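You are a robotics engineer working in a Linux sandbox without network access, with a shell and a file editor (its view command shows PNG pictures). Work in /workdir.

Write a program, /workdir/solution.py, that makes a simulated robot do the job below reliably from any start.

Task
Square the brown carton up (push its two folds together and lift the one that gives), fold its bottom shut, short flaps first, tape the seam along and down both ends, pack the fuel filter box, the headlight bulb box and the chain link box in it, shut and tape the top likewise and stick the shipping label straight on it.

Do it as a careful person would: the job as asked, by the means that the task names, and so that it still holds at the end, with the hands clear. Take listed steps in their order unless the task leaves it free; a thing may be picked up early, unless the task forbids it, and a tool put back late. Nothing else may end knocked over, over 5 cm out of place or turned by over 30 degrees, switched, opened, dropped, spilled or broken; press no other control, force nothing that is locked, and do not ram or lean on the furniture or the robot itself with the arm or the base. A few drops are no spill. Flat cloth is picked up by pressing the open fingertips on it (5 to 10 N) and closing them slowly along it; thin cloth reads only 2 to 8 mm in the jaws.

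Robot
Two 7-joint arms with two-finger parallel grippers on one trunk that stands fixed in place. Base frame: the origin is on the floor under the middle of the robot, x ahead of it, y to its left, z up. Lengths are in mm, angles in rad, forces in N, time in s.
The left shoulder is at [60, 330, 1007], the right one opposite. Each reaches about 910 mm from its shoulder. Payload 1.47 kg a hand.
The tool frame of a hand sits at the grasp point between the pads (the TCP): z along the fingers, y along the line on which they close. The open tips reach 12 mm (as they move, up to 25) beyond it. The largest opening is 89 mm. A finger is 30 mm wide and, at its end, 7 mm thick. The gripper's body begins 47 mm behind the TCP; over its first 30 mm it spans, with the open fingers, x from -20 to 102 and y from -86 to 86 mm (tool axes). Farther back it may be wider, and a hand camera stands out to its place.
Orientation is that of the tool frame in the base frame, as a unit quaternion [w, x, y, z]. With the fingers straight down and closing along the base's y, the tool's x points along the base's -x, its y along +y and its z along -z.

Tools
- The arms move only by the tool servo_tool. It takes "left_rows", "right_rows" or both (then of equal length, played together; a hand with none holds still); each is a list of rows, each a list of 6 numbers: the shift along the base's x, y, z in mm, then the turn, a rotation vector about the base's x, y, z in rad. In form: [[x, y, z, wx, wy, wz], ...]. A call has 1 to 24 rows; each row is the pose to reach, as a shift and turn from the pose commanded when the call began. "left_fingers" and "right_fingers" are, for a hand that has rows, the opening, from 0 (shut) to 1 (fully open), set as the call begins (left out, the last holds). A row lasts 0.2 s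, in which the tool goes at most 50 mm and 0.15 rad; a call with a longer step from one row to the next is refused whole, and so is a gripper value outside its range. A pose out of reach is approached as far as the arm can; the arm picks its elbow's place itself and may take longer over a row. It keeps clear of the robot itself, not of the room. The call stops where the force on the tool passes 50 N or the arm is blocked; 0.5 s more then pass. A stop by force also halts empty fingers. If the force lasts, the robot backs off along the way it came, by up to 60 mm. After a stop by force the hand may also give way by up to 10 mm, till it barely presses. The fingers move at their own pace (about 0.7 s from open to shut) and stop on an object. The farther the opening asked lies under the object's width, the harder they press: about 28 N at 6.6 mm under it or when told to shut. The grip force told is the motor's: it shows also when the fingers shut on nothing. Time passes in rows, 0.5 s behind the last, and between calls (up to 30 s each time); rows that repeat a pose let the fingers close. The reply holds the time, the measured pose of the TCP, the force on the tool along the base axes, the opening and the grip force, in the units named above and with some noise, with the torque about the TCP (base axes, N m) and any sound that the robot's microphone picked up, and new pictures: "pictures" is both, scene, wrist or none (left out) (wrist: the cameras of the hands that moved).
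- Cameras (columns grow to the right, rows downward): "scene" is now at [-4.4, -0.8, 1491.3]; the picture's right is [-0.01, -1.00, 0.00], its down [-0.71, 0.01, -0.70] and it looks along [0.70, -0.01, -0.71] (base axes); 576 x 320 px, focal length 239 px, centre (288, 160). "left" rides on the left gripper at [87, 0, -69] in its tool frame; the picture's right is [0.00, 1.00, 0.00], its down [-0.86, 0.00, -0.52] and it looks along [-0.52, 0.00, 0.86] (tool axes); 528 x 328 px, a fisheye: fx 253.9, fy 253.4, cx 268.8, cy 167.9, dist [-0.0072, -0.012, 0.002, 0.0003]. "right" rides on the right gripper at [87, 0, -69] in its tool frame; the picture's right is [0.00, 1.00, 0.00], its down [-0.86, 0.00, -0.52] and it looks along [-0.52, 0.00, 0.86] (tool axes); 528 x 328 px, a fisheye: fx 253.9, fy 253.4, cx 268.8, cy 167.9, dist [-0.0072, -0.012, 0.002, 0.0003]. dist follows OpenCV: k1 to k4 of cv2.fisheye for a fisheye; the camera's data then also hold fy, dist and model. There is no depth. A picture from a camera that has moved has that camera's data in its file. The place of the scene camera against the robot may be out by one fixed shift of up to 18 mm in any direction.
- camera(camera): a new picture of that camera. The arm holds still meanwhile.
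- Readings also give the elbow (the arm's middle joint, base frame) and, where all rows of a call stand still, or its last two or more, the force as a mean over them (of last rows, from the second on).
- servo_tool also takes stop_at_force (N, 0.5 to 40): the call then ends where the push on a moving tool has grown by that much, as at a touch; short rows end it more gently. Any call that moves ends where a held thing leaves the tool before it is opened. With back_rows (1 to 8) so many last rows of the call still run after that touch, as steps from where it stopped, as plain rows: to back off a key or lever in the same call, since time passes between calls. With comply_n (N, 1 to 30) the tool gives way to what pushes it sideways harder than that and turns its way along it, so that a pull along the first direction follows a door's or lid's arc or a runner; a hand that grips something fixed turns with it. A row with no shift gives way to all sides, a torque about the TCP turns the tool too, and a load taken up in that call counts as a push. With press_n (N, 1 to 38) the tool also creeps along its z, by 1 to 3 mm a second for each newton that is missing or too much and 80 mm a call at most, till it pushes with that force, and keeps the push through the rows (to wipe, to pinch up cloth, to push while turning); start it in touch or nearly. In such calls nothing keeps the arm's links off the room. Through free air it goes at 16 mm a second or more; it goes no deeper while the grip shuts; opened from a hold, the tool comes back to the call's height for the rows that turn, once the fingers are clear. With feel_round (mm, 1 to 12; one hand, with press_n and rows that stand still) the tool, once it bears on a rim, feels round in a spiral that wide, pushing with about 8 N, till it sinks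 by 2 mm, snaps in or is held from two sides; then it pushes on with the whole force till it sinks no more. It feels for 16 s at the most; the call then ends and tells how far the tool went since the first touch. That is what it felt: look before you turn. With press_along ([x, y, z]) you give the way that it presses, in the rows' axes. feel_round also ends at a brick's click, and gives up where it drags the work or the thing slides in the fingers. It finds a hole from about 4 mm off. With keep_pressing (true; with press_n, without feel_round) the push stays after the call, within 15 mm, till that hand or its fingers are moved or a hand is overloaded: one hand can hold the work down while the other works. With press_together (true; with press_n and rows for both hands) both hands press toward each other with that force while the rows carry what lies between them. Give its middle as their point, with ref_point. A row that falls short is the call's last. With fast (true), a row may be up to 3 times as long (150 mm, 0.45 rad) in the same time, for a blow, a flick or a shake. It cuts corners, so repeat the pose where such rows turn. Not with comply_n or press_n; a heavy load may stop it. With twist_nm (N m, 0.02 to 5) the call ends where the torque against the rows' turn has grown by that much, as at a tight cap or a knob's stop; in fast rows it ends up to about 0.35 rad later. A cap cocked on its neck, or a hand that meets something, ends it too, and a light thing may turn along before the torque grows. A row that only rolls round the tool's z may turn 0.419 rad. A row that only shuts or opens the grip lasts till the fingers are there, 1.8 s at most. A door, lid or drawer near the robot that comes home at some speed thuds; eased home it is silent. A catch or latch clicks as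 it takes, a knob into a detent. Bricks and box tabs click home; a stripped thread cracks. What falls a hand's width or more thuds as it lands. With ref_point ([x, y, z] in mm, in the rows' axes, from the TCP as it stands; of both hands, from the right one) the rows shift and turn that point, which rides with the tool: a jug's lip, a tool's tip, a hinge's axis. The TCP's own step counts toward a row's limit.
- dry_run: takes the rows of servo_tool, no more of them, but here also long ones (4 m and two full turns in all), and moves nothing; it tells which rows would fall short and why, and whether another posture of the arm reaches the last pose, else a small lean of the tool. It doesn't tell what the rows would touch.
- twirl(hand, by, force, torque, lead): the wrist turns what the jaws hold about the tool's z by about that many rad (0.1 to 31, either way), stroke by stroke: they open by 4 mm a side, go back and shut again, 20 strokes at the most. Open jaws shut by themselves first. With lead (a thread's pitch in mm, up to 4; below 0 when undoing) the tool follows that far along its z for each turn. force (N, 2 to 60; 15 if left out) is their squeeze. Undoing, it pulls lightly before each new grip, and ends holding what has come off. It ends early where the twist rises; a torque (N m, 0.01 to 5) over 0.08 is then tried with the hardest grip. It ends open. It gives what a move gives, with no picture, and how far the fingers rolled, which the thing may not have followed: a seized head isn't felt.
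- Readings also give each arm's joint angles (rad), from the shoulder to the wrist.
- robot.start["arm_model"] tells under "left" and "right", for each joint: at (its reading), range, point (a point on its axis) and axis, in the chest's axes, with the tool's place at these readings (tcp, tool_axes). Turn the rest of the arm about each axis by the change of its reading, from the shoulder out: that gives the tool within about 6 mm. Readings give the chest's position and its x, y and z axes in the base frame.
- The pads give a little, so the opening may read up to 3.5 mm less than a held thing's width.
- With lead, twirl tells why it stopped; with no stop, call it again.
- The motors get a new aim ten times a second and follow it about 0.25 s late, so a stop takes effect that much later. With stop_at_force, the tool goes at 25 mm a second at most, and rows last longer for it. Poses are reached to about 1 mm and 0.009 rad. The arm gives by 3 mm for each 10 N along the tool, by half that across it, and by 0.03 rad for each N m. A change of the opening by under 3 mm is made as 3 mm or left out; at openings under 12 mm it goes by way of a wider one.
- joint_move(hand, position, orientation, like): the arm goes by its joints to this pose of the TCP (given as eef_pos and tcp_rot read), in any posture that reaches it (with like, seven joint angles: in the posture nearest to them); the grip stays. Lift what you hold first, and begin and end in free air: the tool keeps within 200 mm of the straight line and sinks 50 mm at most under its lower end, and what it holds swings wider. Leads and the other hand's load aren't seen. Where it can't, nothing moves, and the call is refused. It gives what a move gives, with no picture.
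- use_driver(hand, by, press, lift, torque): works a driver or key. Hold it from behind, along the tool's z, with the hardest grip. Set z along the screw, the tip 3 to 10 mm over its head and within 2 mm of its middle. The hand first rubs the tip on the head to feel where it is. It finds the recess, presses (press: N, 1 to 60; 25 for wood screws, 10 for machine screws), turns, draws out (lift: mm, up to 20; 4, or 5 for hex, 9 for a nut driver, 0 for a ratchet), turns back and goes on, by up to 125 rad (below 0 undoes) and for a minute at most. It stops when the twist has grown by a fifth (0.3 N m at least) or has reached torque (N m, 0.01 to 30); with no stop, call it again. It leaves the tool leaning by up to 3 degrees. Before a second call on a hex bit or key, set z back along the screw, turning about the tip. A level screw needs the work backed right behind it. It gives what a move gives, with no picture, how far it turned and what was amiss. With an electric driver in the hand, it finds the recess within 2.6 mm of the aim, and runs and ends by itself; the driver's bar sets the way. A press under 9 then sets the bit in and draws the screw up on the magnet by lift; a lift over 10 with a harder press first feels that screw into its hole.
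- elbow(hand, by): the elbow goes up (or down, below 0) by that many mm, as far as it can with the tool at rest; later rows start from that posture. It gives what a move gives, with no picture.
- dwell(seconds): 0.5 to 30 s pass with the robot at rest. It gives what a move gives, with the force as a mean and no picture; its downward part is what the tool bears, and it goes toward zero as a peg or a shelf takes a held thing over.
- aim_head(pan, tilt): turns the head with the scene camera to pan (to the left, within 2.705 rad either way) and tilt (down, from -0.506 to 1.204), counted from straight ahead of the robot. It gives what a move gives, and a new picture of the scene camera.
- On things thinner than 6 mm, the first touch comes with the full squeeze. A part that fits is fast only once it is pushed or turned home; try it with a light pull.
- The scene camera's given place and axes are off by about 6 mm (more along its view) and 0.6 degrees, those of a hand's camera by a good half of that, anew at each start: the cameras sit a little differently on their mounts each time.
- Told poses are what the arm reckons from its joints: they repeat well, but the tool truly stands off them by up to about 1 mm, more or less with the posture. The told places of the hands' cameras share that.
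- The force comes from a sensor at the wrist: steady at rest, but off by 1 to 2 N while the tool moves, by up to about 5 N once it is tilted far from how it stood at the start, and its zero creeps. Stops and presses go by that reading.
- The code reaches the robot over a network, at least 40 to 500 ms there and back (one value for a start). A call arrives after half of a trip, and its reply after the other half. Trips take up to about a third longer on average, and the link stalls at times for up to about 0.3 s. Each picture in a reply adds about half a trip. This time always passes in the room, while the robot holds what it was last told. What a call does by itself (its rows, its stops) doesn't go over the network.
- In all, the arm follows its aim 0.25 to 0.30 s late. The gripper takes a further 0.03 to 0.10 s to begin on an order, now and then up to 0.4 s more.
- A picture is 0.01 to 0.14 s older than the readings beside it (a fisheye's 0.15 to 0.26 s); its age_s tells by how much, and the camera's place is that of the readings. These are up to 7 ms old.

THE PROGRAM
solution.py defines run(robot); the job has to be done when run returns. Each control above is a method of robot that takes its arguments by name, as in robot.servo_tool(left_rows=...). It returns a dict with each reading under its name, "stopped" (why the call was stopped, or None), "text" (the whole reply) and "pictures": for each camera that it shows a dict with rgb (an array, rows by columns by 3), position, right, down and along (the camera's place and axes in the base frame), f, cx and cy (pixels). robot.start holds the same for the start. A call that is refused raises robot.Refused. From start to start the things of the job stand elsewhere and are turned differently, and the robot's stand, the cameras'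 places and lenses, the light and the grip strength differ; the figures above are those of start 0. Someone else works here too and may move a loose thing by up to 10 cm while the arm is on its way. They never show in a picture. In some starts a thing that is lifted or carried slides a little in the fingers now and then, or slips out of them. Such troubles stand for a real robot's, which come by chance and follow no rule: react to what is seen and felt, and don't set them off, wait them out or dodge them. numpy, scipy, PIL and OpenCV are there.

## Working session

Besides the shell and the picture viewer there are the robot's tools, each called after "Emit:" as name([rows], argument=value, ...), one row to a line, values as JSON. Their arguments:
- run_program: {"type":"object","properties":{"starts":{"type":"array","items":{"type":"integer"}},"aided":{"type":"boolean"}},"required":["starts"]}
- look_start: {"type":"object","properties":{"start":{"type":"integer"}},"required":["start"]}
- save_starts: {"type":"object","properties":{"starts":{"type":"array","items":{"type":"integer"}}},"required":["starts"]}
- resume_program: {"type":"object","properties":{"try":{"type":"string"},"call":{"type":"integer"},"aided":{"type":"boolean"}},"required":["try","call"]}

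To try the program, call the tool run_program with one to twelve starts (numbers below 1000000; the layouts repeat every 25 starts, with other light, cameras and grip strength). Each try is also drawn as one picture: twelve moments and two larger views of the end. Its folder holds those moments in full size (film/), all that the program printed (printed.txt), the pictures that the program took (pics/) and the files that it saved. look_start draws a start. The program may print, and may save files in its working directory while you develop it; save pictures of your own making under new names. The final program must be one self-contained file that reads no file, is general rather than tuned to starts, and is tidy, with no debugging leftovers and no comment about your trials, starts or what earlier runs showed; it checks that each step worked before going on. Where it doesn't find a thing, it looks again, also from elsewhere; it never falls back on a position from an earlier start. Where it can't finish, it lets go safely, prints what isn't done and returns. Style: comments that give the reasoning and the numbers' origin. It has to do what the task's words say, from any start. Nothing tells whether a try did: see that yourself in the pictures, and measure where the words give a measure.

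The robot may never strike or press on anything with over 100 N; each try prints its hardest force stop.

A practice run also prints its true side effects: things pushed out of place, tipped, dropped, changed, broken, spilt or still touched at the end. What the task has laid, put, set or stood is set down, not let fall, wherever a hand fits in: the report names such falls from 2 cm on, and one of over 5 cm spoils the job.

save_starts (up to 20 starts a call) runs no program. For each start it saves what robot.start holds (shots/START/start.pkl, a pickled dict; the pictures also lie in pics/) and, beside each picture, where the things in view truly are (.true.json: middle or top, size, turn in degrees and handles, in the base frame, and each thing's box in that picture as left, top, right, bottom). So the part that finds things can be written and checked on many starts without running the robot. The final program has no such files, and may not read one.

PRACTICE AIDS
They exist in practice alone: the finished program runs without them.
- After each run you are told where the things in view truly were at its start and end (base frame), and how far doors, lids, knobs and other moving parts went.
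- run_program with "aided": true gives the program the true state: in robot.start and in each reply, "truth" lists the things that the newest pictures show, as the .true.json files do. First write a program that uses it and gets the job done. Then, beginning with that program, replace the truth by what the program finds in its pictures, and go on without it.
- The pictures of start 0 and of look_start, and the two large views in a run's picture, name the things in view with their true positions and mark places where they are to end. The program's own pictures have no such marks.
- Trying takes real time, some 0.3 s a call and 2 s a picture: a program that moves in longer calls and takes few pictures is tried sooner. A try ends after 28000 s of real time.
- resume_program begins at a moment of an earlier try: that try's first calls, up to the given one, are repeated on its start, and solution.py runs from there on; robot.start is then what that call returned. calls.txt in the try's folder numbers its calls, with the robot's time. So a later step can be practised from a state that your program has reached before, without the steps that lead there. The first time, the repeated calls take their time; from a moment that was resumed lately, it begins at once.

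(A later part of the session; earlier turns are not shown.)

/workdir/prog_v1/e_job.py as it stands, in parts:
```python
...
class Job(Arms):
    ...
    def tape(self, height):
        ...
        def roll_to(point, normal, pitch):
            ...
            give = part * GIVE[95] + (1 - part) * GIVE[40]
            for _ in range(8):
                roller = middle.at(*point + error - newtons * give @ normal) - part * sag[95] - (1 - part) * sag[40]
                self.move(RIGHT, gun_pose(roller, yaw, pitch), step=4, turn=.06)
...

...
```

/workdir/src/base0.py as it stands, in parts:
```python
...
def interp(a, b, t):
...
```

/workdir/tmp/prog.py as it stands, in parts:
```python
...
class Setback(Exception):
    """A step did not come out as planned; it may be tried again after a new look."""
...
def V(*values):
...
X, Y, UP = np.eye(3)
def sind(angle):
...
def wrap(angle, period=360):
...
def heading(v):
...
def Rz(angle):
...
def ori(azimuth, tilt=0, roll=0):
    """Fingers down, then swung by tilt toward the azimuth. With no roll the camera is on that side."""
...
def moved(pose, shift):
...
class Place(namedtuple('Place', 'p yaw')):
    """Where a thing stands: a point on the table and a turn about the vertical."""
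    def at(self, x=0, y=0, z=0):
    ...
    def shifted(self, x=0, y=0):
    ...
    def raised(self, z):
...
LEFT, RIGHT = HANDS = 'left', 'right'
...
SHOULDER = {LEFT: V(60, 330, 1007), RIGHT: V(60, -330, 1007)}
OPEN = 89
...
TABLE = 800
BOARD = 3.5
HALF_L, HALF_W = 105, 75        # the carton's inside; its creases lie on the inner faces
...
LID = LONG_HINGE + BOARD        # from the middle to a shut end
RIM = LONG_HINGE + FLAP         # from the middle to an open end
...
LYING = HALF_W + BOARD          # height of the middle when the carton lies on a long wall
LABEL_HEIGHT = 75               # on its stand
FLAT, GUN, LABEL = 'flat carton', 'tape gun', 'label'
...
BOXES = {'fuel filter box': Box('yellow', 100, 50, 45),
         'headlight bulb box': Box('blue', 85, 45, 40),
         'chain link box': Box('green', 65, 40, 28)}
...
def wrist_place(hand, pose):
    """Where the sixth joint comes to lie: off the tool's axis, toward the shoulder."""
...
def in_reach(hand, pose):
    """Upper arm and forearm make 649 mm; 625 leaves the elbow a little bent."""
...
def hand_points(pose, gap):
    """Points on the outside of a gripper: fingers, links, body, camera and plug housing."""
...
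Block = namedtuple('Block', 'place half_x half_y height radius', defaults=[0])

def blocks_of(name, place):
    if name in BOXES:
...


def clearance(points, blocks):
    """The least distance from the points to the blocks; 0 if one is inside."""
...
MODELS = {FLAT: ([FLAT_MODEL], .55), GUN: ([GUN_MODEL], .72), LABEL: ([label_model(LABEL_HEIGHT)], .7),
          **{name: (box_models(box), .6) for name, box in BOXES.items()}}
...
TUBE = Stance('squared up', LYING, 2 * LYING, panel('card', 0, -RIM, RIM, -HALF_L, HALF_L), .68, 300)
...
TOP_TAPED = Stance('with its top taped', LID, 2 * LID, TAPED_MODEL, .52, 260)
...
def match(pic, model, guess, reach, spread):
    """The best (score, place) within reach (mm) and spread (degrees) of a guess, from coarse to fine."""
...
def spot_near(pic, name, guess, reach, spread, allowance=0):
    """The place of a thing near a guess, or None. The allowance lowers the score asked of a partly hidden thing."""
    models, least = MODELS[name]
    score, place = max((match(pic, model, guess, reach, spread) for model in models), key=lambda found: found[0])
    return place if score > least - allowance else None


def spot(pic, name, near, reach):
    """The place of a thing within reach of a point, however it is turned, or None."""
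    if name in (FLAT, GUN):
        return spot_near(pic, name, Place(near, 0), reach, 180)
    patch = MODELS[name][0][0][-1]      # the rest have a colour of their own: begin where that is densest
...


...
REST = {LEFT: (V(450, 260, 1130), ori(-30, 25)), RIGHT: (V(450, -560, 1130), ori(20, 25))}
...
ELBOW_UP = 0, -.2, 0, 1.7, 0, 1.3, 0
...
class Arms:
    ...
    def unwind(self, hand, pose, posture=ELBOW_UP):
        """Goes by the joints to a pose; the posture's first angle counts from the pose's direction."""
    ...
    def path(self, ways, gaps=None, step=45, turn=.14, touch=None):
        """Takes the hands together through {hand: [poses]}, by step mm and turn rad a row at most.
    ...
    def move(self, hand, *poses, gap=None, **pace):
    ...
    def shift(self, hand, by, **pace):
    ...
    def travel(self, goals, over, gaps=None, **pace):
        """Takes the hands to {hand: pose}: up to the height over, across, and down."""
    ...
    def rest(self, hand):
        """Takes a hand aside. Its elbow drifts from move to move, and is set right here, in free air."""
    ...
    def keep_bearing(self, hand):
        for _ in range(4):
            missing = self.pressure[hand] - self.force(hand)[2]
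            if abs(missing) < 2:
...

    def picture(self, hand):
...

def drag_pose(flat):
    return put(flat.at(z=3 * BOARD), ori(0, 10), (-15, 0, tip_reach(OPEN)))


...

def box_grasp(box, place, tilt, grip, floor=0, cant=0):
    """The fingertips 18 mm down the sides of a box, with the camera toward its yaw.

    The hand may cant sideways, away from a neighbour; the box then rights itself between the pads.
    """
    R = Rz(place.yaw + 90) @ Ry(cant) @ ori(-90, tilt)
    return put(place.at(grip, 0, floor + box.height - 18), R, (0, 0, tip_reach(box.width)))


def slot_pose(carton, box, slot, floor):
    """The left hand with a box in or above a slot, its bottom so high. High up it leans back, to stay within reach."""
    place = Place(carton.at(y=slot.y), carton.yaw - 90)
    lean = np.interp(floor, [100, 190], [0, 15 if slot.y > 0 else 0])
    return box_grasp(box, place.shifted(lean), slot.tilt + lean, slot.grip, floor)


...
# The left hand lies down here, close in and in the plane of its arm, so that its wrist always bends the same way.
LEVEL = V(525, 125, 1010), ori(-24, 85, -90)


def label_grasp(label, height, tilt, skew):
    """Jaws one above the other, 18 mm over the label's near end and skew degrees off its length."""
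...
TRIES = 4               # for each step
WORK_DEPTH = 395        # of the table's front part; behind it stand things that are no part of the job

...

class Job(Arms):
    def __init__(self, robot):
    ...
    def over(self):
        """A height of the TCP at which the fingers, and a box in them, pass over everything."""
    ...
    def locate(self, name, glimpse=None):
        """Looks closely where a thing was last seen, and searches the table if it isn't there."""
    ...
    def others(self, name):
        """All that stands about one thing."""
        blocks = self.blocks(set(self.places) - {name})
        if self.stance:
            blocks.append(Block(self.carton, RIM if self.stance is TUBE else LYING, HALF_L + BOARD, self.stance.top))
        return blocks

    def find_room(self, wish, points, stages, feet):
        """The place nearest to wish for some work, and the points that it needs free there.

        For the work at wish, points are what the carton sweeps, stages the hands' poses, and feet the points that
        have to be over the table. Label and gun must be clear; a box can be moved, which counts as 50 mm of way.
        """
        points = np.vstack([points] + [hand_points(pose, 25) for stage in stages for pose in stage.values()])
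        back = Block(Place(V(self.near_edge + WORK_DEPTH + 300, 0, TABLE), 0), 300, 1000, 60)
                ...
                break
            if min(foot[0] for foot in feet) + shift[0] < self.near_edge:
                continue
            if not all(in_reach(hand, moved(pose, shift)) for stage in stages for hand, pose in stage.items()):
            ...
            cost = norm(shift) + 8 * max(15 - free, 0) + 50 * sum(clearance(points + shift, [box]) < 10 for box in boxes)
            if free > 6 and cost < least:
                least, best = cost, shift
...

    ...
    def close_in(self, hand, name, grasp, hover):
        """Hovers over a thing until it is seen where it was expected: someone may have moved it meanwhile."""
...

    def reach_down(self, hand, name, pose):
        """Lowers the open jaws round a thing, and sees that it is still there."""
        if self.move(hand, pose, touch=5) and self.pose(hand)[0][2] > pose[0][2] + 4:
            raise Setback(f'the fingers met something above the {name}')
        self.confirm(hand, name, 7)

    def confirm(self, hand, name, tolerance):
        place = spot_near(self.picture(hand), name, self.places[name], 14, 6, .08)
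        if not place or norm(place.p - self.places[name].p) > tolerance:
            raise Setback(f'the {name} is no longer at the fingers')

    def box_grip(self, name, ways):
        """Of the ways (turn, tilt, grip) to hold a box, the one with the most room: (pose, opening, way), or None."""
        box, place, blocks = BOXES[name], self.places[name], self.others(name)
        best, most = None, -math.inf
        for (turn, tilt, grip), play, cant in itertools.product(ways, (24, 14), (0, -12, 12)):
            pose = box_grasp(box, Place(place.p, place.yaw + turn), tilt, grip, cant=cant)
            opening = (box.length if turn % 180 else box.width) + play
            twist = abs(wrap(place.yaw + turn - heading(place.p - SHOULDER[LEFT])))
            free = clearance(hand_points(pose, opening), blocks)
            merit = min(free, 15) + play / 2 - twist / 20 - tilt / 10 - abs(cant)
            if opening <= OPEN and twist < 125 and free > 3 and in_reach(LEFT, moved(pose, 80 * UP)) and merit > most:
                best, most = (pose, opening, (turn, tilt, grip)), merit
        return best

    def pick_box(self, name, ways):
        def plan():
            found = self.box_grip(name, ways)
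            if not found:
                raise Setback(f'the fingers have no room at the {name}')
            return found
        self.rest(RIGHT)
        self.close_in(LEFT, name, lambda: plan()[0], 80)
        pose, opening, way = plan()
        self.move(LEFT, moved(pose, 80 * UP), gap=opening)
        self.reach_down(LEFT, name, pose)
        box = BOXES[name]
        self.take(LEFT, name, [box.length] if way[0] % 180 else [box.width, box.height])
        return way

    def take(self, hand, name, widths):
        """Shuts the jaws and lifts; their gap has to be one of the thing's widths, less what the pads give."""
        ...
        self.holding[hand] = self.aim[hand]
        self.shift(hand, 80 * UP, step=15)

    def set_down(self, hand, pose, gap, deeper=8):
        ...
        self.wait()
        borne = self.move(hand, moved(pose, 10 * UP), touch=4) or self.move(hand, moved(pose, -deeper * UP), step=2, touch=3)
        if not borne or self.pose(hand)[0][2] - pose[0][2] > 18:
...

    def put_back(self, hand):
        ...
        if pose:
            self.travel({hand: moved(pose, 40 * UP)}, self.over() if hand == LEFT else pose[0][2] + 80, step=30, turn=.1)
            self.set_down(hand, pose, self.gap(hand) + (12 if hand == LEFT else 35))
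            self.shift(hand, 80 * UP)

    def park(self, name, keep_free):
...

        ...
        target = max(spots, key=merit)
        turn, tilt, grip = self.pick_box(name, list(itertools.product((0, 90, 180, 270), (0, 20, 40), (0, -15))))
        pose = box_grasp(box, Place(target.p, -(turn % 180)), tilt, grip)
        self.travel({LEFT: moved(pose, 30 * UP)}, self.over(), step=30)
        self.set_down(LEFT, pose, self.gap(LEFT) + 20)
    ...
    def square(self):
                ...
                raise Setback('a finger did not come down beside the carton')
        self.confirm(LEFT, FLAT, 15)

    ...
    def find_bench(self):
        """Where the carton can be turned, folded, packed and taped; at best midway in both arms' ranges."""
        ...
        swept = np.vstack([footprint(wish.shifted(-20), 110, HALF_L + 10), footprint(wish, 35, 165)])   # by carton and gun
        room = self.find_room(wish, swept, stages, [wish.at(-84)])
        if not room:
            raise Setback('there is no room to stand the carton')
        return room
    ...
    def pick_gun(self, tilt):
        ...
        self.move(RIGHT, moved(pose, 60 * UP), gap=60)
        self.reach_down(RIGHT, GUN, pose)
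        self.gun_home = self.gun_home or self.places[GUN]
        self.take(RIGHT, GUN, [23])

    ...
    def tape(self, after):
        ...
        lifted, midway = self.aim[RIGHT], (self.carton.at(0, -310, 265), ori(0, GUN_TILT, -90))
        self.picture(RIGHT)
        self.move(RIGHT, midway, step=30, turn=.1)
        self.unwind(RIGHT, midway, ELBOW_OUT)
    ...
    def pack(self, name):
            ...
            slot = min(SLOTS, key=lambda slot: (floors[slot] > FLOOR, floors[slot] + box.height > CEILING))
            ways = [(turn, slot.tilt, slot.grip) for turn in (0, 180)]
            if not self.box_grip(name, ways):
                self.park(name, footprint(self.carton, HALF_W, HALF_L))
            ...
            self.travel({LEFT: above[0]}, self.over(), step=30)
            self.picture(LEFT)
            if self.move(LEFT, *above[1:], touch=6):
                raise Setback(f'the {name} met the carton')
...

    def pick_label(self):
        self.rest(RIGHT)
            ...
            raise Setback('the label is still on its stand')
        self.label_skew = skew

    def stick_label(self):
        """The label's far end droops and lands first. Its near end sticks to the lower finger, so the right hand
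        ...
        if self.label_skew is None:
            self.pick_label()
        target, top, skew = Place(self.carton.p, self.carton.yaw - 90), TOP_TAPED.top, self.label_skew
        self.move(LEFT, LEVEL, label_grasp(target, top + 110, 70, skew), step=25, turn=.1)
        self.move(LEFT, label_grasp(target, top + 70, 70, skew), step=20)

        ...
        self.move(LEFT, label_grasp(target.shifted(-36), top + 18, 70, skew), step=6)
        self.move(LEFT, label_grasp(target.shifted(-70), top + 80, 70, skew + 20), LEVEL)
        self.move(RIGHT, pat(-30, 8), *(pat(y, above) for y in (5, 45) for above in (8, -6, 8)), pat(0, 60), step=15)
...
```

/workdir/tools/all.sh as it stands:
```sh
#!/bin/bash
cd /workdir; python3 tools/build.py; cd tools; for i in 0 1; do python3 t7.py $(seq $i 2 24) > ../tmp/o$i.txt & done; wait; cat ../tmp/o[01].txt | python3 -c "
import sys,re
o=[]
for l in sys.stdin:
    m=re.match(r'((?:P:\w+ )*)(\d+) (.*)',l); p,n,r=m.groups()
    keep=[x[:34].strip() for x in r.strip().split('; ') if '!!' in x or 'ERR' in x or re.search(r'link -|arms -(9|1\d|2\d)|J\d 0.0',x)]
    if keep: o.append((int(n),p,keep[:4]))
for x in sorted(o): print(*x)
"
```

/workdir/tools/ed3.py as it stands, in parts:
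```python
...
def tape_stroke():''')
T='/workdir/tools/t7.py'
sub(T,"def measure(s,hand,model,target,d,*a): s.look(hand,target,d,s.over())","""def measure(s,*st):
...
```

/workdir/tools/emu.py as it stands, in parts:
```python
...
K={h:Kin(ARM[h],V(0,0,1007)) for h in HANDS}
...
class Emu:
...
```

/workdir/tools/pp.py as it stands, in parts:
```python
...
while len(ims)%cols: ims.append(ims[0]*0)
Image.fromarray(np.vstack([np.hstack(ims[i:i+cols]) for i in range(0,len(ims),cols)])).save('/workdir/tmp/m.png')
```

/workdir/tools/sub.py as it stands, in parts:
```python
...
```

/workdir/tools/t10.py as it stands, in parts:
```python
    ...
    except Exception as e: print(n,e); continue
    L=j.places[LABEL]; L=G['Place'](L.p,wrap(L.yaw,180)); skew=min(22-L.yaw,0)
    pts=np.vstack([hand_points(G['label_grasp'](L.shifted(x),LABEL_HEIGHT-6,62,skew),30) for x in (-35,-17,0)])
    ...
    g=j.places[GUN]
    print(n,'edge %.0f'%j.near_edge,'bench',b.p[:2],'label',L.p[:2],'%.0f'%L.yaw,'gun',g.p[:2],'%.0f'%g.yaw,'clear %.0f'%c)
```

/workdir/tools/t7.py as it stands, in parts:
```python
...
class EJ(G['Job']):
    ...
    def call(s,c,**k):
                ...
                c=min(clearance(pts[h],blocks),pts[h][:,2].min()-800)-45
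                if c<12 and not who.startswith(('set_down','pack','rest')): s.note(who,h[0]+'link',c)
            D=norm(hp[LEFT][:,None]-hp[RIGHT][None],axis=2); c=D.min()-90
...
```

```bash
cd /workdir && cp -r prog prog_v2 && cd tools && cat > /tmp/ed1.py <<'EOF'
import sys; sys.path.insert(0,'/workdir/tools')
from sub import *
# 1 cant
sub(D,"""    The hand may cant sideways, away from a neighbour; the box then rights itself between the pads.
""","""    The hand tilts along the box, grips it so far off its middle, and may cant sideways, away from a neighbour.
""")
sub(D,"def box_grasp(box, place, tilt, grip, floor=0, cant=0):","def box_grasp(box, place, tilt, grip, cant=0):")
sub(D,"place.at(grip, 0, floor + box.height - 18)","place.at(grip, 0, box.height - 18)")
sub(D,"    place = Place(carton.at(y=slot.y), carton.yaw - 90)\n","    place = Place(carton.at(0, slot.y, floor), carton.yaw - 90)\n")
sub(D,"slot.tilt + lean, slot.grip, floor)","slot.tilt + lean, slot.grip)")
between(J,"    def reach_down(","    def take(",'''    def reach_down(self, hand, name, pose):
        if self.move(hand, pose, touch=5) and self.pose(hand)[0][2] > pose[0][2] + 4:
            raise Setback(f'the fingers met something above the {name}')

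    def confirm(self, hand, name, place, tolerance):
        """A last look, from the fingers, that the thing was not moved while they came down."""
        seen = spot_near(self.picture(hand), name, place, 14, 6, .08)
        if not seen or norm(seen.p - place.p) > tolerance:
            raise Setback(f'the {name} is not at the fingers as planned')

    def box_grip(self, name, ways):
        """Of the ways (turn, tilt, grip, cant) to hold a box, the one with the most room: (pose, opening, way), or None."""
        box, place, blocks = BOXES[name], self.places[name], self.others(name)
        best, most = None, -math.inf
        for way, play in itertools.product(ways, (24, 14)):
            turn, tilt, grip, cant = way
            pose = box_grasp(box, Place(place.p, place.yaw + turn), tilt, grip, cant)
            opening = (box.length if turn % 180 else box.width) + play
            twist = abs(wrap(place.yaw + turn - heading(place.p - SHOULDER[LEFT])))
            free = clearance(hand_points(pose, opening), blocks)
            merit = min(free, 15) + play / 2 - twist / 20 - tilt / 10 - 2 * abs(cant)
            if opening <= OPEN and twist < 125 and free > 3 and in_reach(LEFT, moved(pose, LIFT * UP)) and merit > most:
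                best, most = (pose, opening, way), merit
        return best

    def pick_box(self, name, ways):
        def plan():
            found = self.box_grip(name, ways)
            if not found:
                raise Setback(f'the fingers have no room at the {name}')
            return found
        self.rest(RIGHT)
        self.close_in(LEFT, name, lambda: plan()[0], LIFT)
        box, (pose, opening, way) = BOXES[name], plan()
        self.move(LEFT, moved(pose, LIFT * UP), gap=opening)
        self.reach_down(LEFT, name, pose)
        widths = [box.length] if way[0] % 180 else [box.width, box.height]
        self.take(LEFT, name, [width + 14 * abs(sind(way[3])) for width in widths])     # canted jaws stand wider
        self.confirm(LEFT, name, self.places[name].raised(LIFT), 9)     # down on the table the label may hide it
        return way

''')
sub(J,"self.shift(hand, 80 * UP, step=15)","self.shift(hand, LIFT * UP, step=15)")
sub(J,"pose[0][2] + 80, step=30","pose[0][2] + LIFT, step=30")
sub(J,"self.shift(hand, 80 * UP)","self.shift(hand, LIFT * UP)")
sub(J,"WORK_DEPTH = 395 ","LIFT = 80               # of a thing that is picked up; it then clears the label's stand\nWORK_DEPTH = 395 ")
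sub(J,"""        turn, tilt, grip = self.pick_box(name, list(itertools.product((0, 90, 180, 270), (0, 20, 40), (0, -15))))
        pose = box_grasp(box, Place(target.p, -(turn % 180)), tilt, grip)
""","""        turn, *way = self.pick_box(name, list(itertools.product((0, 90, 180, 270), (0, 20, 40), (0, -15), (0, -12, 12))))
        pose = box_grasp(box, Place(target.p, -(turn % 180)), *way)
""")
sub(J,"ways = [(turn, slot.tilt, slot.grip) for","ways = [(turn, slot.tilt, slot.grip, 0) for")
sub(J,"self.confirm(LEFT, FLAT, 15)","self.confirm(LEFT, FLAT, flat, 15)")
sub(J,"        self.reach_down(RIGHT, GUN, pose)\n","        self.reach_down(RIGHT, GUN, pose)\n        self.confirm(RIGHT, GUN, self.places[GUN], 7)\n")
# 2
between(B,"    models, least = MODELS[name]\n","def spot(",'''    models, least = MODELS[name]
    for group in filter(None, (models[:2], models[2:])):    # a box counts as fallen over only if it doesn't fit upright
        score, place = max((match(pic, model, guess, reach, spread) for model in group), key=lambda found: found[0])
        if score > least - allowance:
            return place
    return None


''')
# 4, 5
sub(C,"        for _ in range(4):\n            missing","        for _ in range(8):\n            missing")
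sub(J,"moved(pose, 10 * UP), touch=4)","moved(pose, 10 * UP), touch=6)")
# 6
sub(J,"        self.picture(RIGHT)\n        self.move(RIGHT, midway","        self.move(RIGHT, midway")
sub(J,"                    self.picture(RIGHT)\n","")
sub(J,"        self.picture(RIGHT)\n        error =","        error =")
sub(J,"            self.picture(LEFT)\n            if self.move","            if self.move")
# 3
sub(J,"def find_room(self, wish, points, stages, feet):","def find_room(self, wish, points, stages, feet, suits=lambda place: True):")
sub(J,"""            if min(foot[0] for foot in feet) + shift[0] < self.near_edge:
""","""            if min(foot[0] for foot in feet) + shift[0] < self.near_edge or not suits(Place(wish.p + shift, wish.yaw)):
""")
sub(J,"""        room = self.find_room(wish, swept, stages, [wish.at(-84)])
""","""        pinch = np.vstack([hand_points(pose, 30) for pose in label_approach(self.places[LABEL])])
        room = self.find_room(wish, swept, stages, [wish.at(-84)],      # the left hand has to get at the label later
                              lambda place: clearance(pinch, [carton_block(place, TOP_TAPED)]) > 25)
""")
sub(J,"""        blocks = self.blocks(set(self.places) - {name})
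        if self.stance:
            blocks.append(Block(self.carton, RIM if self.stance is TUBE else LYING, HALF_L + BOARD, self.stance.top))
        return blocks
""","""        return self.blocks(set(self.places) - {name}) + ([carton_block(self.carton, self.stance)] if self.stance else [])
""")
sub(J,"class Job(Arms):","""def carton_block(place, stance):
    return Block(place, RIM if stance is TUBE else LYING, HALF_L + BOARD, stance.top)


class Job(Arms):""")
open(D,'a').write('''

def label_skew(label):
    """The hand points at most 22 degrees to the left, or its wrist would be over the carton."""
    return min(22 - label.yaw, 0)


def label_approach(label):
    """The slanting jaws slide over the label and rise before they shut, or they would lever it against its stand."""
    return [label_grasp(label.shifted(x), LABEL_HEIGHT + z, 62, label_skew(label)) for x, z in ((-35, -6), (0, -4), (0, 7))]
''')
between(J,"    def pick_label(","    def stick_label(",'''    def level_left_hand(self):
        self.rest(RIGHT)
        self.travel({LEFT: (LEVEL[0], REST[LEFT][1])}, self.over())
        self.unwind(LEFT, self.aim[LEFT])
        self.move(LEFT, (LEVEL[0], LEVEL[1] @ Rz(90)), LEVEL)

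    def pick_label(self):
        self.rest(RIGHT)
        self.locate(LABEL)
        self.level_left_hand()
        self.close_in(LEFT, LABEL, lambda: label_approach(self.places[LABEL])[0], 96)
        label = self.places[LABEL]
        before, *over_end = label_approach(label)
        self.move(LEFT, moved(before, 80 * UP), gap=30)
        self.reach_down(LEFT, LABEL, before)
        self.move(LEFT, *over_end, step=8)
        self.grip(LEFT, 0)
        self.move(LEFT, label_grasp(label, LABEL_HEIGHT + 40, 75, label_skew(label)), step=4)
        self.shift(LEFT, 100 * UP, step=20)
        if spot_near(self.picture(LEFT), LABEL, label, 14, 6, .1):
            raise Setback('the label is still on its stand')
        self.label_skew = label_skew(label)

''')
sub(J,"""            self.pick_label()
        target""","""            self.pick_label()
        else:
            self.level_left_hand()
        target""")
EOF
python3 /tmp/ed1.py && python3 build.py && python3 t10.py; grep -h -B1 -A1 'pick_label:1330' ../runs/056_*/log.txt | grep match
```

```text
0 edge 451 bench [ 540. -180.] label [673.  78.] -1 gun [ 587.1 -616.4] 23 clear 91
1 edge 403 bench [ 500. -190.] label [655.  67.] 12 gun [ 549.  -594.6] 11 clear 45
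2 edge 355 bench [ 500. -180.] label [622.  40.] 0 gun [ 469.4 -609.1] 10 clear 50
3 edge 451 bench [ 540. -180.] label [719. 104.] 2 gun [ 578.6 -580.7] 15 clear 107
4 edge 403 bench [ 500. -180.] label [646.  83.] 19 gun [ 494.4 -503.5] 4 clear 30
5 edge 397 bench [ 520. -210.] label [651. 123.] -20 gun [ 522.9 -589.7] -5 clear 220
6 edge 355 bench [ 490. -190.] label [597.  61.] -8 gun [ 455.2 -555.7] 13 clear 104
7 there is no room to stand the carton
8 edge 349 bench [ 500. -230.] label [617.  -7.] 7 gun [ 483.3 -637.3] 16 clear 29
9 edge 355 bench [ 480. -180.] label [590.  61.] -22 gun [ 466.3 -663.6] 1 clear 129
10 edge 403 bench [ 500. -250.] label [668. -39.] 3 gun [ 533.5 -687.7] -2 clear 30
11 edge 451 bench [ 540. -210.] label [722. -10.] 0 gun [ 569.4 -659.1] 10 clear 30
12 edge 403 bench [ 500. -220.] label [669. -40.] -8 gun [ 518.3 -663.6] 21 clear 33
13 edge 349 bench [ 500. -180.] label [622.  40.] 0 gun [ 469.4 -609.1] 10 clear 50
14 edge 451 bench [ 540. -180.] label [722.  40.] 0 gun [ 569.4 -609.1] 10 clear 50
15 edge 403 bench [ 500. -180.] label [647.  45.] 0 gun [ 515.7 -583.1] -6 clear 55
16 edge 400 bench [ 500. -210.] label [672. -10.] 0 gun [ 519.4 -659.1] 10 clear 30
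17 edge 403 bench [ 500. -210.] label [672. -10.] 0 gun [ 515.  -702.6] 11 clear 30
18 edge 355 bench [ 500. -180.] label [622.  90.] 0 gun [ 482.5 -538.4] -10 clear 100
19 edge 352 bench [ 440. -230.] label [536. -18.] -6 gun [ 482.8 -679.1] 5 clear 59
20 edge 403 bench [ 500. -180.] label [672.  40.] 0 gun [ 519.4 -609.1] 10 clear 50
21 edge 352 bench [ 490. -230.] label [571.  60.] 35 gun [ 475.  -538.8] 27 clear 35
22 edge 358 bench [ 460. -230.] label [556. -19.] -8 gun [ 443.3 -657.7] 6 clear 64
23 edge 400 bench [ 500. -200.] label [671. 113.] -5 gun [ 527.9 -570.2] 18 clear 157
24 edge 355 bench [ 450. -210.] label [558.  -2.] 3 gun [ 471.7 -575.3] 2 clear 28
```

```bash
cd /workdir/tools && cat > t11.py <<'EOF'
from t7 import *
n=7
j=EJ(Emu({h:K[h].ik(*REST[h],ELBOW_UP,pull=0)[0] for h in HANDS})); j.places={k:G['Place'](*v) for k,v in tplaces(n).items()}; j.near_edge,j.left_edge=E[n]
L=j.places[LABEL]
for y in range(-200,-281,-10):
    w=G['Place'](V(540,y,800),0)
    st=[G['clamp_poses'](w.at(z=LID+15),0,20,130),{LEFT:G['slot_pose'](w,BOXES['headlight bulb box'],G['SLOTS'][1],107)},{LEFT:G['far_flap_pose'](w.raised(RIM),0,15)}]
    print(y,[round(norm(wrist_place(h,p)-SHOULDER[h])) for s in st for h,p in s.items()],[round(clearance(np.vstack([hand_points(G['label_grasp'](L.shifted(x),69,62,sk),30) for x in (-35,-17,0)]),[G['carton_block'](w,G['TOP_TAPED'])])) for sk in (0,-6,-13)])
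EOF
python3 t11.py; for r in ../runs/056_*; do grep -A4 'pick_label:1330' $r/log.txt | grep match | head -1; grep 'stick_label.*!q' $r/log.txt | head -1 | cut -c1-120; done
```

```text
-200 [442, 516, 603, 616] [0, 5, 5]
-210 [446, 520, 610, 621] [4, 5, 11]
-220 [450, 524, 617, 625] [5, 6, 20]
-230 [455, 528, 624, 630] [5, 14, 30]
-240 [460, 532, 631, 635] [11, 24, 40]
-250 [465, 537, 638, 640] [20, 33, 50]
-260 [470, 541, 645, 645] [30, 43, 60]
-270 [475, 546, 652, 650] [40, 53, 70]
-280 [481, 551, 659, 655] [50, 63, 80]
 # match label 0.37 630.6,99.3 12.1 moved -14.2,17.7
 # match label 0.41 648.8,141.0 -24.6 moved -0.5,19.6
 # match label 0.37 589.8,83.6 -12.6 moved -5.9,22.0
 # match label 0.85 722.0,-59.0 0.5 moved 2.0,-1.5
 646 stick_label:1343   L[575,-122,1021|F 2.3,5.6,0.0|g0] !q 0.5,1.1,-0.4,0.6,-1.5,-1.3,3.1   
 # match label 0.36 660.4,-22.8 2.5 moved -5.7,16.3
 # match label 0.36 615.4,107.9 -6.5 moved -8.1,18.9
 # match label 0.35 541.8,-34.1 -4.0 moved 7.4,-16.2
 # match label 0.38 570.8,78.8 37.2 moved -3.8,18.6
 # match label 0.35 551.8,-1.6 -8.5 moved -3.5,17.3
```

```bash
cd /workdir/tools && cat > /tmp/ed2.py <<'EOF'
import sys; sys.path.insert(0,'/workdir/tools')
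from sub import *
s=open(D).read(); s=s[:s.index('def label_skew(')]+'''def label_approach(label, skew):
    """The slanting jaws slide over the label and rise before they shut, or they would lever it against its stand."""
    return [label_grasp(label.shifted(x), LABEL_HEIGHT + z, 62, skew) for x, z in ((-35, -6), (0, -4), (0, 7))]


def pinch_skew(label, carton):
    """The least skew at which the hand clears the carton on its way to the label, and its wrist isn't over it."""
    for skew in range(0, -31, -3):
        points = np.vstack([hand_points(pose, 30) for pose in label_approach(label, skew)])
        if label.yaw + skew < 24 and clearance(points, [carton_block(carton, TOP_TAPED)]) > 22:
            break
    return skew
'''
open(D,'w').write(s)
sub(J,"""def carton_block(place, stance):
    return Block(place, RIM if stance is TUBE else LYING, HALF_L + BOARD, stance.top)


""","")
sub(D,"def drag_pose(","""def carton_block(place, stance):
    return Block(place, RIM if stance is TUBE else LYING, HALF_L + BOARD, stance.top)


def drag_pose(""")
sub(J,"suits=lambda place: True","toll=lambda place: 0")
sub(J," or not suits(Place(wish.p + shift, wish.yaw))","")
sub(J,"""a box can be moved, which counts as 50 mm of way.
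""","""a box can be moved, which counts as 50 mm of way.
        toll tells what else speaks against a place, also in mm.
""")
sub(J,"""            if free > 6 and cost < least:""","""            cost += toll(Place(wish.p + shift, wish.yaw))
            if free > 6 and cost < least:""")
between(J,"        pinch = np.vstack","        if not room:\n            raise Setback('there is no room to stand","""        room = self.find_room(wish, swept, stages, [wish.at(-84)], lambda place: -6 * pinch_skew(self.places[LABEL], place))
""")
sub(J,"        self.locate(LABEL)\n","        skew = pinch_skew(self.locate(LABEL), self.carton)\n")
sub(J,"label_approach(self.places[LABEL])[0]","label_approach(self.places[LABEL], skew)[0]")
sub(J,"label_approach(label)","label_approach(label, skew)")
sub(J,"label_skew(label)","skew",2)
sub('/workdir/tools/t10.py',"skew=min(22-L.yaw,0)","skew=G['pinch_skew'](L,b)")
sub('/workdir/tools/t10.py',"'clear %.0f'%c","'clear %.0f'%c,skew")
sub('/workdir/tools/t7.py',"""                if c<12 and not""","""                if who.startswith(('pick_label','level_left','close_in','pick_gun','tape','lift_gun','check_tape','locate','measure','put_back')):
                    c2=clearance(hand_points((p,R),30),s.others(LABEL if 'label' in who else GUN))
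                    if c2<15: s.note(who,h[0]+'hand',c2-15)
                if c<12 and not""")
sub('/workdir/tools/all.sh',"link -|","link -|hand -|")
EOF
python3 /tmp/ed2.py && python3 build.py && python3 t10.py | awk '$NF!=0 || $(NF-1)<40' && ./all.sh; python3 t7.py 7 21 | tr ';' '\n' | grep ' 13:'
```

```text
4 edge 403 bench [ 500. -180.] label [646.  83.] 19 gun [ 494.4 -503.5] 4 clear 30 0
7 edge 448 bench [ 540. -210.] label [722. -60.] 0 gun [ 569.4 -709.1] 10 clear 22 -18
8 edge 349 bench [ 500. -230.] label [617.  -7.] 7 gun [ 483.3 -637.3] 16 clear 29 0
10 edge 403 bench [ 500. -250.] label [668. -39.] 3 gun [ 533.5 -687.7] -2 clear 30 0
11 edge 451 bench [ 540. -210.] label [722. -10.] 0 gun [ 569.4 -659.1] 10 clear 30 0
12 edge 403 bench [ 500. -210.] label [669. -40.] -8 gun [ 518.3 -663.6] 21 clear 24 0
16 edge 400 bench [ 500. -210.] label [672. -10.] 0 gun [ 519.4 -659.1] 10 clear 30 0
17 edge 403 bench [ 500. -210.] label [672. -10.] 0 gun [ 515.  -702.6] 11 clear 30 0
21 edge 352 bench [ 490. -220.] label [571.  60.] 35 gun [ 475.  -538.8] 27 clear 23 -12
24 edge 355 bench [ 450. -210.] label [558.  -2.] 3 gun [ 471.7 -575.3] 2 clear 28 0
7 P:head P:chai  ['13:stick_label:1367 lJ7 0.05', '13:stick_label:1367 ERR -50 l[ 0.5', '13:stick_label:1368 ERR -46 l[ 0.5', '13:stick_label:1368 lJ7 0.05']
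8 P:fuel  ['10:close_in:29 lhand -0.28']
10 P:head P:chai  ['8:pack:1327 lJ4 0.08']
 13:stick_label:1367 lJ7 0.05 
 13:stick_label:1367 ERR -50 l[ 0.5  1.3 -0.3  0.4 -1.6 -1.5  3. ]
 13:stick_label:1368 ERR -46 l[ 0.5  1.3 -0.3  0.4 -1.6 -1.5  3. ]
 13:stick_label:1368 lJ7 0.05 
 13:stick_label:1376 ERR -42 l[ 0.5  1.4 -0.3  0.4 -1.6 -1.5  3. ]
 13:stick_label:1376 lJ7 0.05 
 13:stick_label:1379 ERR -39 l[ 0.5  1.4 -0.3  0.4 -1.6 -1.5  3. ]
 13:stick_label:1379 lJ7 0.094 
 13:stick_label:1381 ERR -37 l[ 0.5  1.4 -0.3  0.4 -1.6 -1.5  3. ]
 13:stick_label:1381 lJ7 0.096 
 13:stick_label:1382 ERR -5.2 l[ 0.4  1.4 -0.3  0.4 -1.6 -1.5  3. ]
 13:stick_label:1382 lJ7 0.05 
 13:stick_label:1367 lJ6 0.29 
 13:stick_label:1367 lJ7 0.2 
 13:stick_label:1368 lJ6 0.25 
 13:stick_label:1376 lJ6 0.25 
 13:stick_label:1379 lJ6 0.27 
 13:stick_label:1381 lJ6 0.21 
 13:stick_label:1382 lJ6 0.28 
```

```bash
cd /workdir/tools && cat > /tmp/ed3.py <<'EOF'
import sys; sys.path.insert(0,'/workdir/tools')
from sub import *
between(J,"    def level_left_hand(","    def pick_label(","")
sub(J,"""        self.level_left_hand()
        self.close_in""","""        self.travel({LEFT: (LEVEL[0], REST[LEFT][1])}, self.over())
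        self.unwind(LEFT, self.aim[LEFT])
        self.move(LEFT, (LEVEL[0], LEVEL[1] @ Rz(90)), LEVEL)
        self.close_in""")
sub(J,"""        else:
            self.level_left_hand()
""","")
sub(J,"""        self.label_skew = skew
""","""        self.label_skew = skew
        self.move(LEFT, LEVEL, STEEP, step=25, turn=.1)
""")
sub(J,"self.move(LEFT, LEVEL, label_grasp(target, top + 110","self.move(LEFT, STEEP, label_grasp(target, top + 110")
sub(J,"top + 80, 70, skew + 20), LEVEL)","top + 80, 70, skew), STEEP)")
sub(D,"""LEVEL = V(525, 125, 1010), ori(-24, 85, -90)
""","""LEVEL = V(525, 125, 1010), ori(-24, 85, -90)
STEEP = V(525, 125, 1070), ori(-24, 35, -90)
""")
EOF
python3 /tmp/ed3.py && python3 build.py && cat > t12.py <<'EOF'
from t7 import *
for n in map(int,sys.argv[1:]) if sys.argv[1:] else range(25):
    j=EJ(Emu({h:K[h].ik(*REST[h],ELBOW_UP,pull=0)[0] for h in HANDS})); j.places={k:G['Place'](*v) for k,v in tplaces(n).items()}; j.near_edge,j.left_edge=E[n]
    j.bench,_=j.find_bench(); j.carton=j.bench; j.stance=G['TOP_TAPED']; j.notes={}
    for b in [*BOXES,FLAT]: del j.places[b]
    qs=[]; oc=j.call
    def call(c,**k):
        r=oc(c,**k)
        if 'left_rows' in k: qs.append(j.robot.trace[-1][0][LEFT])
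        return r
    j.call=call; j.stick_label()
    print(n,qs[-10],qs[-4],'; '.join('%s %s %.2g %s'%(*k,*v) for k,v in j.notes.items())[:200])
EOF
python3 t12.py
```

```text
0 [ 1.1  0.6 -0.4  2.2  0.9 -0.7  1.4] [ 0.3  0.5  0.3  1.9  1.6  0.9 -0.7] 
1 [ 1.2  0.7 -0.4  1.9  1.6 -0.7  0.9] [ 0.2  0.4  0.4  2.   1.6  0.8 -0.8] 
2 [ 1.2  0.6 -0.4  2.2  1.2 -0.7  1.3] [ 0.3  0.4  0.3  2.   1.7  0.9 -0.8] 
3 [ 1.   0.7 -0.5  2.1  0.9 -0.6  1.4] [ 0.3  0.5  0.3  1.9  1.6  0.9 -0.7] 
4 [ 1.2  0.8 -0.3  1.7  1.8 -0.8  0.8] [ 0.2  0.4  0.4  2.   1.6  0.8 -0.8] 
5 [ 0.8  0.4 -0.5  2.5 -0.2 -0.9  1.9] [ 0.3  0.5  0.3  1.9  1.6  0.8 -0.7] 
6 [ 1.1  0.4 -0.3  2.5  0.7 -0.8  1.5] [ 0.4  0.4  0.3  2.   1.7  0.8 -0.8] 
7 [ 1.   0.7 -0.3  1.9  0.6 -0.5  1.5] [ 0.3  0.7  0.2  1.5  1.2  1.1 -0.6] 
8 [ 1.3  0.8 -0.3  1.8  1.7 -0.8  0.8] [ 0.2  0.5  0.5  1.9  1.6  0.7 -0.8] 
9 [ 1.   0.4 -0.4  2.6  0.1 -0.9  1.7] [ 0.3  0.4  0.2  2.1  1.7  0.9 -0.8] 
10 [ 1.2  0.9 -0.4  1.6  1.8 -0.7  0.7] [ 0.2  0.6  0.6  1.8  1.6  0.6 -0.8] 
11 [ 1.3  0.9 -0.6  1.6  1.7 -0.4  0.8] [ 0.1  0.6  0.5  1.8  1.5  0.7 -0.7] 
12 [ 1.3  0.7 -0.4  2.   1.1 -0.5  1.3] [ 0.3  0.5  0.3  1.9  1.7  0.8 -0.8] 
13 [ 1.2  0.6 -0.4  2.2  1.2 -0.7  1.3] [ 0.3  0.4  0.3  2.   1.7  0.9 -0.8] 
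14 [ 1.2  0.8 -0.6  1.9  1.1 -0.5  1.3] [ 0.2  0.5  0.4  1.9  1.6  0.8 -0.7] 
15 [ 1.2  0.6 -0.4  2.2  1.1 -0.7  1.3] [ 0.3  0.4  0.3  2.   1.7  0.9 -0.8] 
16 [ 1.3  0.8 -0.5  1.8  1.5 -0.6  1. ] [ 0.2  0.5  0.4  1.9  1.6  0.8 -0.8] 
17 [ 1.3  0.8 -0.5  1.8  1.5 -0.6  1. ] [ 0.2  0.5  0.4  1.9  1.6  0.8 -0.8] 
18 [ 1.1  0.5 -0.4  2.4  0.9 -0.8  1.4] [ 0.3  0.4  0.3  2.   1.7  0.9 -0.8] 
19 [ 1.3  0.5 -0.2  2.3  1.3 -0.8  1.2] [ 0.4  0.4  0.3  2.1  1.8  0.7 -0.9] 
20 [ 1.2  0.7 -0.4  2.1  1.1 -0.6  1.3] [ 0.3  0.4  0.3  2.   1.7  0.9 -0.8] 
21 [ 1.2  0.8 -0.2  1.7  1.9 -1.   0.8] [ 0.2  0.6  0.4  1.8  1.4  0.9 -0.7] 
22 [ 1.3  0.5 -0.3  2.3  1.1 -0.8  1.3] [ 0.4  0.4  0.3  2.   1.8  0.8 -0.8] 
23 [ 1.   0.5 -0.4  2.4  0.5 -0.7  1.6] [ 0.4  0.4  0.3  2.   1.7  0.8 -0.8] 
24 [ 1.3  0.6 -0.3  2.1  1.5 -0.8  1.1] [ 0.3  0.4  0.3  2.1  1.8  0.8 -0.8] 
```

```bash
cd /workdir/tools && ./all.sh; cat ../tmp/o[01].txt | grep -o '^\(P:[a-z]* \)*[0-9]* ' | grep P | tr '\n' ';'; echo; cat > t13.py <<'EOF'
from t7 import *
o=G['Job'].pick_box
def pb(s,name,ways):
    f=s.box_grip(name,ways); fr=clearance(hand_points(f[0],f[1]),s.others(name))
    if fr<10 or f[2][3]: print('  ',name[:4],'park' if len(ways)>2 else 'pack',f[1],f[2],'%.0f'%fr,end='')
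    return o(s,name,ways)
EJ.pick_box=pb
for n in range(25): print(n,end=''); sim(n,10,(3,4,5)); print()
EOF
python3 t13.py 2>&1 | grep '  '
```

```text
8 P:fuel  ['10:close_in:29 lhand -0.28']
10 P:head P:chai  ['8:pack:1328 lJ4 0.08']
P:head P:chai 0 ;P:chai 4 ;P:fuel 8 ;P:head P:chai 10 ;P:fuel 12 ;P:fuel 14 ;P:fuel 16 ;P:fuel 24 ;P:fuel P:chai 3 ;P:fuel 5 ;P:head P:chai 7 ;P:fuel 9 ;P:fuel 15 ;P:fuel 21 ;P:fuel 23 ;
0P:head    head park 69 (0, 20, -15, 12) 4P:chai 
10P:head P:chai    chai park 89 (270, 40, -15, 0) 9
12P:fuel    head pack 59 (0, 25, -18, 0) 3
```

```bash
cd /workdir/tools && cat > t14.py <<'EOF'
from t7 import *
import cv2
ims=[]
for n in (0,3,10,12,7,8):
    P={k:G['Place'](*v) for k,v in tplaces(n).items()}
    im=np.full((480,700,3),255,np.uint8); f=lambda p:(int(400-p[1]),int(820-p[0]))
    for k,pl in P.items():
        for b in G['blocks_of'](k,pl):
            pts=np.int32([f(b.place.at(sx*(b.half_x+b.radius),sy*(b.half_y+b.radius))) for sx,sy in ((1,1),(1,-1),(-1,-1),(-1,1))])
            cv2.polylines(im,[pts],True,{'fu':(0,180,220),'he':(255,0,0),'ch':(0,160,0)}.get(k[:2],(0,0,0)),2)
    cv2.putText(im,str(n),(10,40),0,1.2,(0,0,255),2); ims.append(im)
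cv2.imwrite('/workdir/tmp/m.png',cv2.resize(np.vstack([np.hstack(ims[:3]),np.hstack(ims[3:])]),None,fx=.6,fy=.6,interpolation=cv2.INTER_AREA))
EOF
python3 t14.py; for s in 50 53 62; do grep -B7 -m1 SETBACK ../runs/056_start$s/log.txt | grep -v match | cut -c1-220; done
```

```text
. 374 confirm:878 pict  L[745,260,834|F -0.2,0.4,0.3|g64]   
 375 take:913 grip  L[745,260,834|F 0.4,0.2,0.4|g43]   
 376 take:915 grip  L[745,260,834|F 0.2,0.6,0.1|g60]   
!! SETBACK pack the chain link box the jaws missed the chain link box
. 388 confirm:878 pict  L[625,65,833|F -0.6,0.4,0.8|g64]   
 389 take:913 grip  L[625,66,834|F -0.6,0.5,0.8|g43]   
 390 take:915 grip  L[625,66,834|F -0.8,0.5,0.6|g60]   
!! SETBACK pack the chain link box the jaws missed the chain link box
. 355 confirm:878 pict  L[649,75,843|F 0.1,0.3,0.1|g69]   
 356 take:913 grip  L[649,75,843|F 0.3,0.3,0.5|g48]   
 357 take:915 grip  L[649,75,843|F 0.2,0.2,0.0|g65]   
!! SETBACK pack the headlight bulb box the jaws missed the headlight bulb box
```

View /workdir/tmp/m.png

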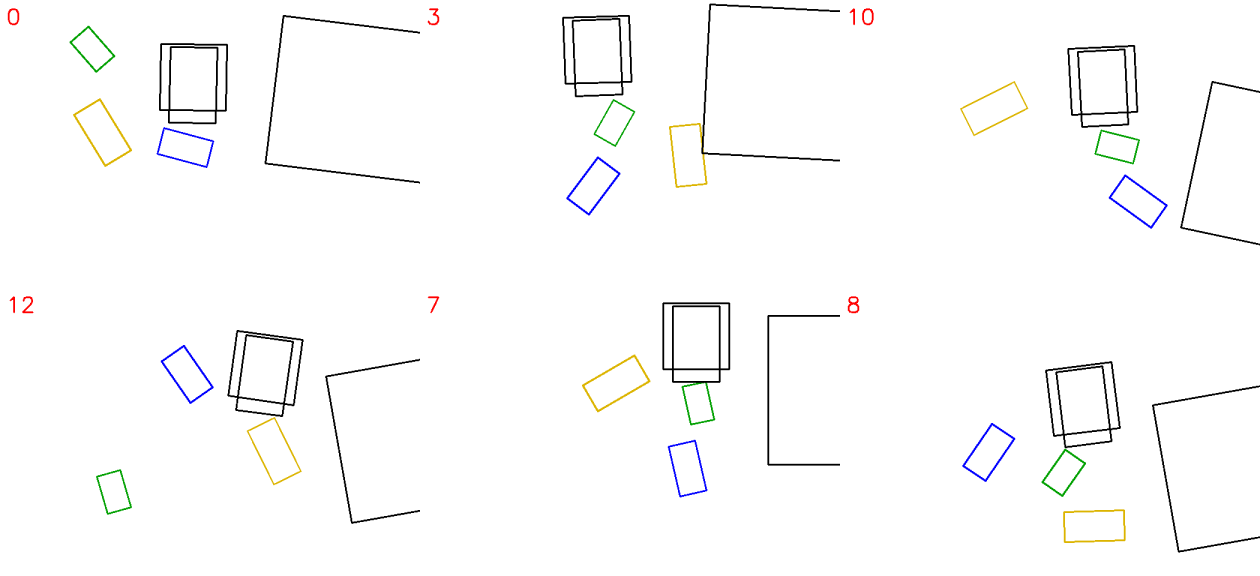

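```bash
cd /workdir/tools && cat > /tmp/ed4.py <<'EOF'
import sys; sys.path.insert(0,'/workdir/tools')
from sub import *
sub(J,"def box_grip(self, name, ways):","def box_grip(self, name, ways, margin=3):")
sub(J,"""            free = clearance(hand_points(pose, opening), blocks)
            merit = min(free, 15) + play / 2 - twist / 20 - tilt / 10 - 2 * abs(cant)
            if opening <= OPEN and twist < 125 and free > 3 and in_reach(LEFT, moved(pose, LIFT * UP)) and merit > most:
""","""            points = hand_points(pose, opening)
            if opening > OPEN or twist > 125 or points[:, 2].min() < TABLE or not in_reach(LEFT, moved(pose, LIFT * UP)):
                continue
            free = clearance(points, blocks)
            merit = min(free, 15) + play / 2 - twist / 20 - tilt / 10 - abs(cant)
            if free > margin and merit > most:
""")
sub(J,"(0, -12, 12)","range(-24, 25, 6)")
sub(J,"if not self.box_grip(name, ways):","if not self.box_grip(name, ways, 7):")
EOF
python3 /tmp/ed4.py; python3 build.py; cat > t11.py <<'EOF'
from t7 import *
for x,y in ((540,-180),(540,-210),(500,-230),(500,-250),(520,-210)):
    w=G['Place'](V(x,y,800),0)
    print(x,y,[[round(norm(wrist_place(LEFT,G['slot_pose'](w,b,s,f))-SHOULDER[LEFT])) for f in (205,190,145,100,7)] for b,s in zip(BOXES.values(),G['SLOTS'])])
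EOF
python3 t11.py; python3 t13.py 2>&1 | grep '  '
```

```text
540 -180 [[626, 619, 623, 629, 607], [622, 616, 601, 589, 574]]
540 -210 [[644, 637, 642, 649, 628], [640, 635, 620, 608, 594]]
500 -230 [[631, 624, 630, 638, 617], [628, 622, 607, 595, 581]]
500 -250 [[644, 638, 644, 653, 632], [641, 636, 621, 610, 596]]
520 -210 [[630, 624, 629, 636, 615], [627, 622, 607, 595, 580]]
0P:head    head park 59 (0, 20, -15, 6) 6P:chai 
10P:head P:chai    chai park 89 (270, 40, -15, 0) 9
```

```bash
cd /workdir/tools && python3 - <<'EOF'
from sub import *
sub(D,"lean = np.interp(floor, [100, 190], [0, 15 if slot.y > 0 else 0])","lean = np.interp(floor, [60, 145], [0, 20 if slot.y > 0 else 0])")
EOF
python3 build.py; python3 t11.py; ./all.sh; python3 build.py 0 14 tries=3
```

```text
540 -180 [[611, 605, 588, 603, 607], [622, 616, 601, 589, 574]]
540 -210 [[629, 623, 607, 622, 628], [640, 635, 620, 608, 594]]
500 -230 [[615, 609, 592, 610, 617], [628, 622, 607, 595, 581]]
500 -250 [[628, 622, 606, 624, 632], [641, 636, 621, 610, 596]]
520 -210 [[615, 609, 593, 609, 615], [627, 622, 607, 595, 580]]
8 P:fuel  ['10:close_in:29 lhand -0.28']
```

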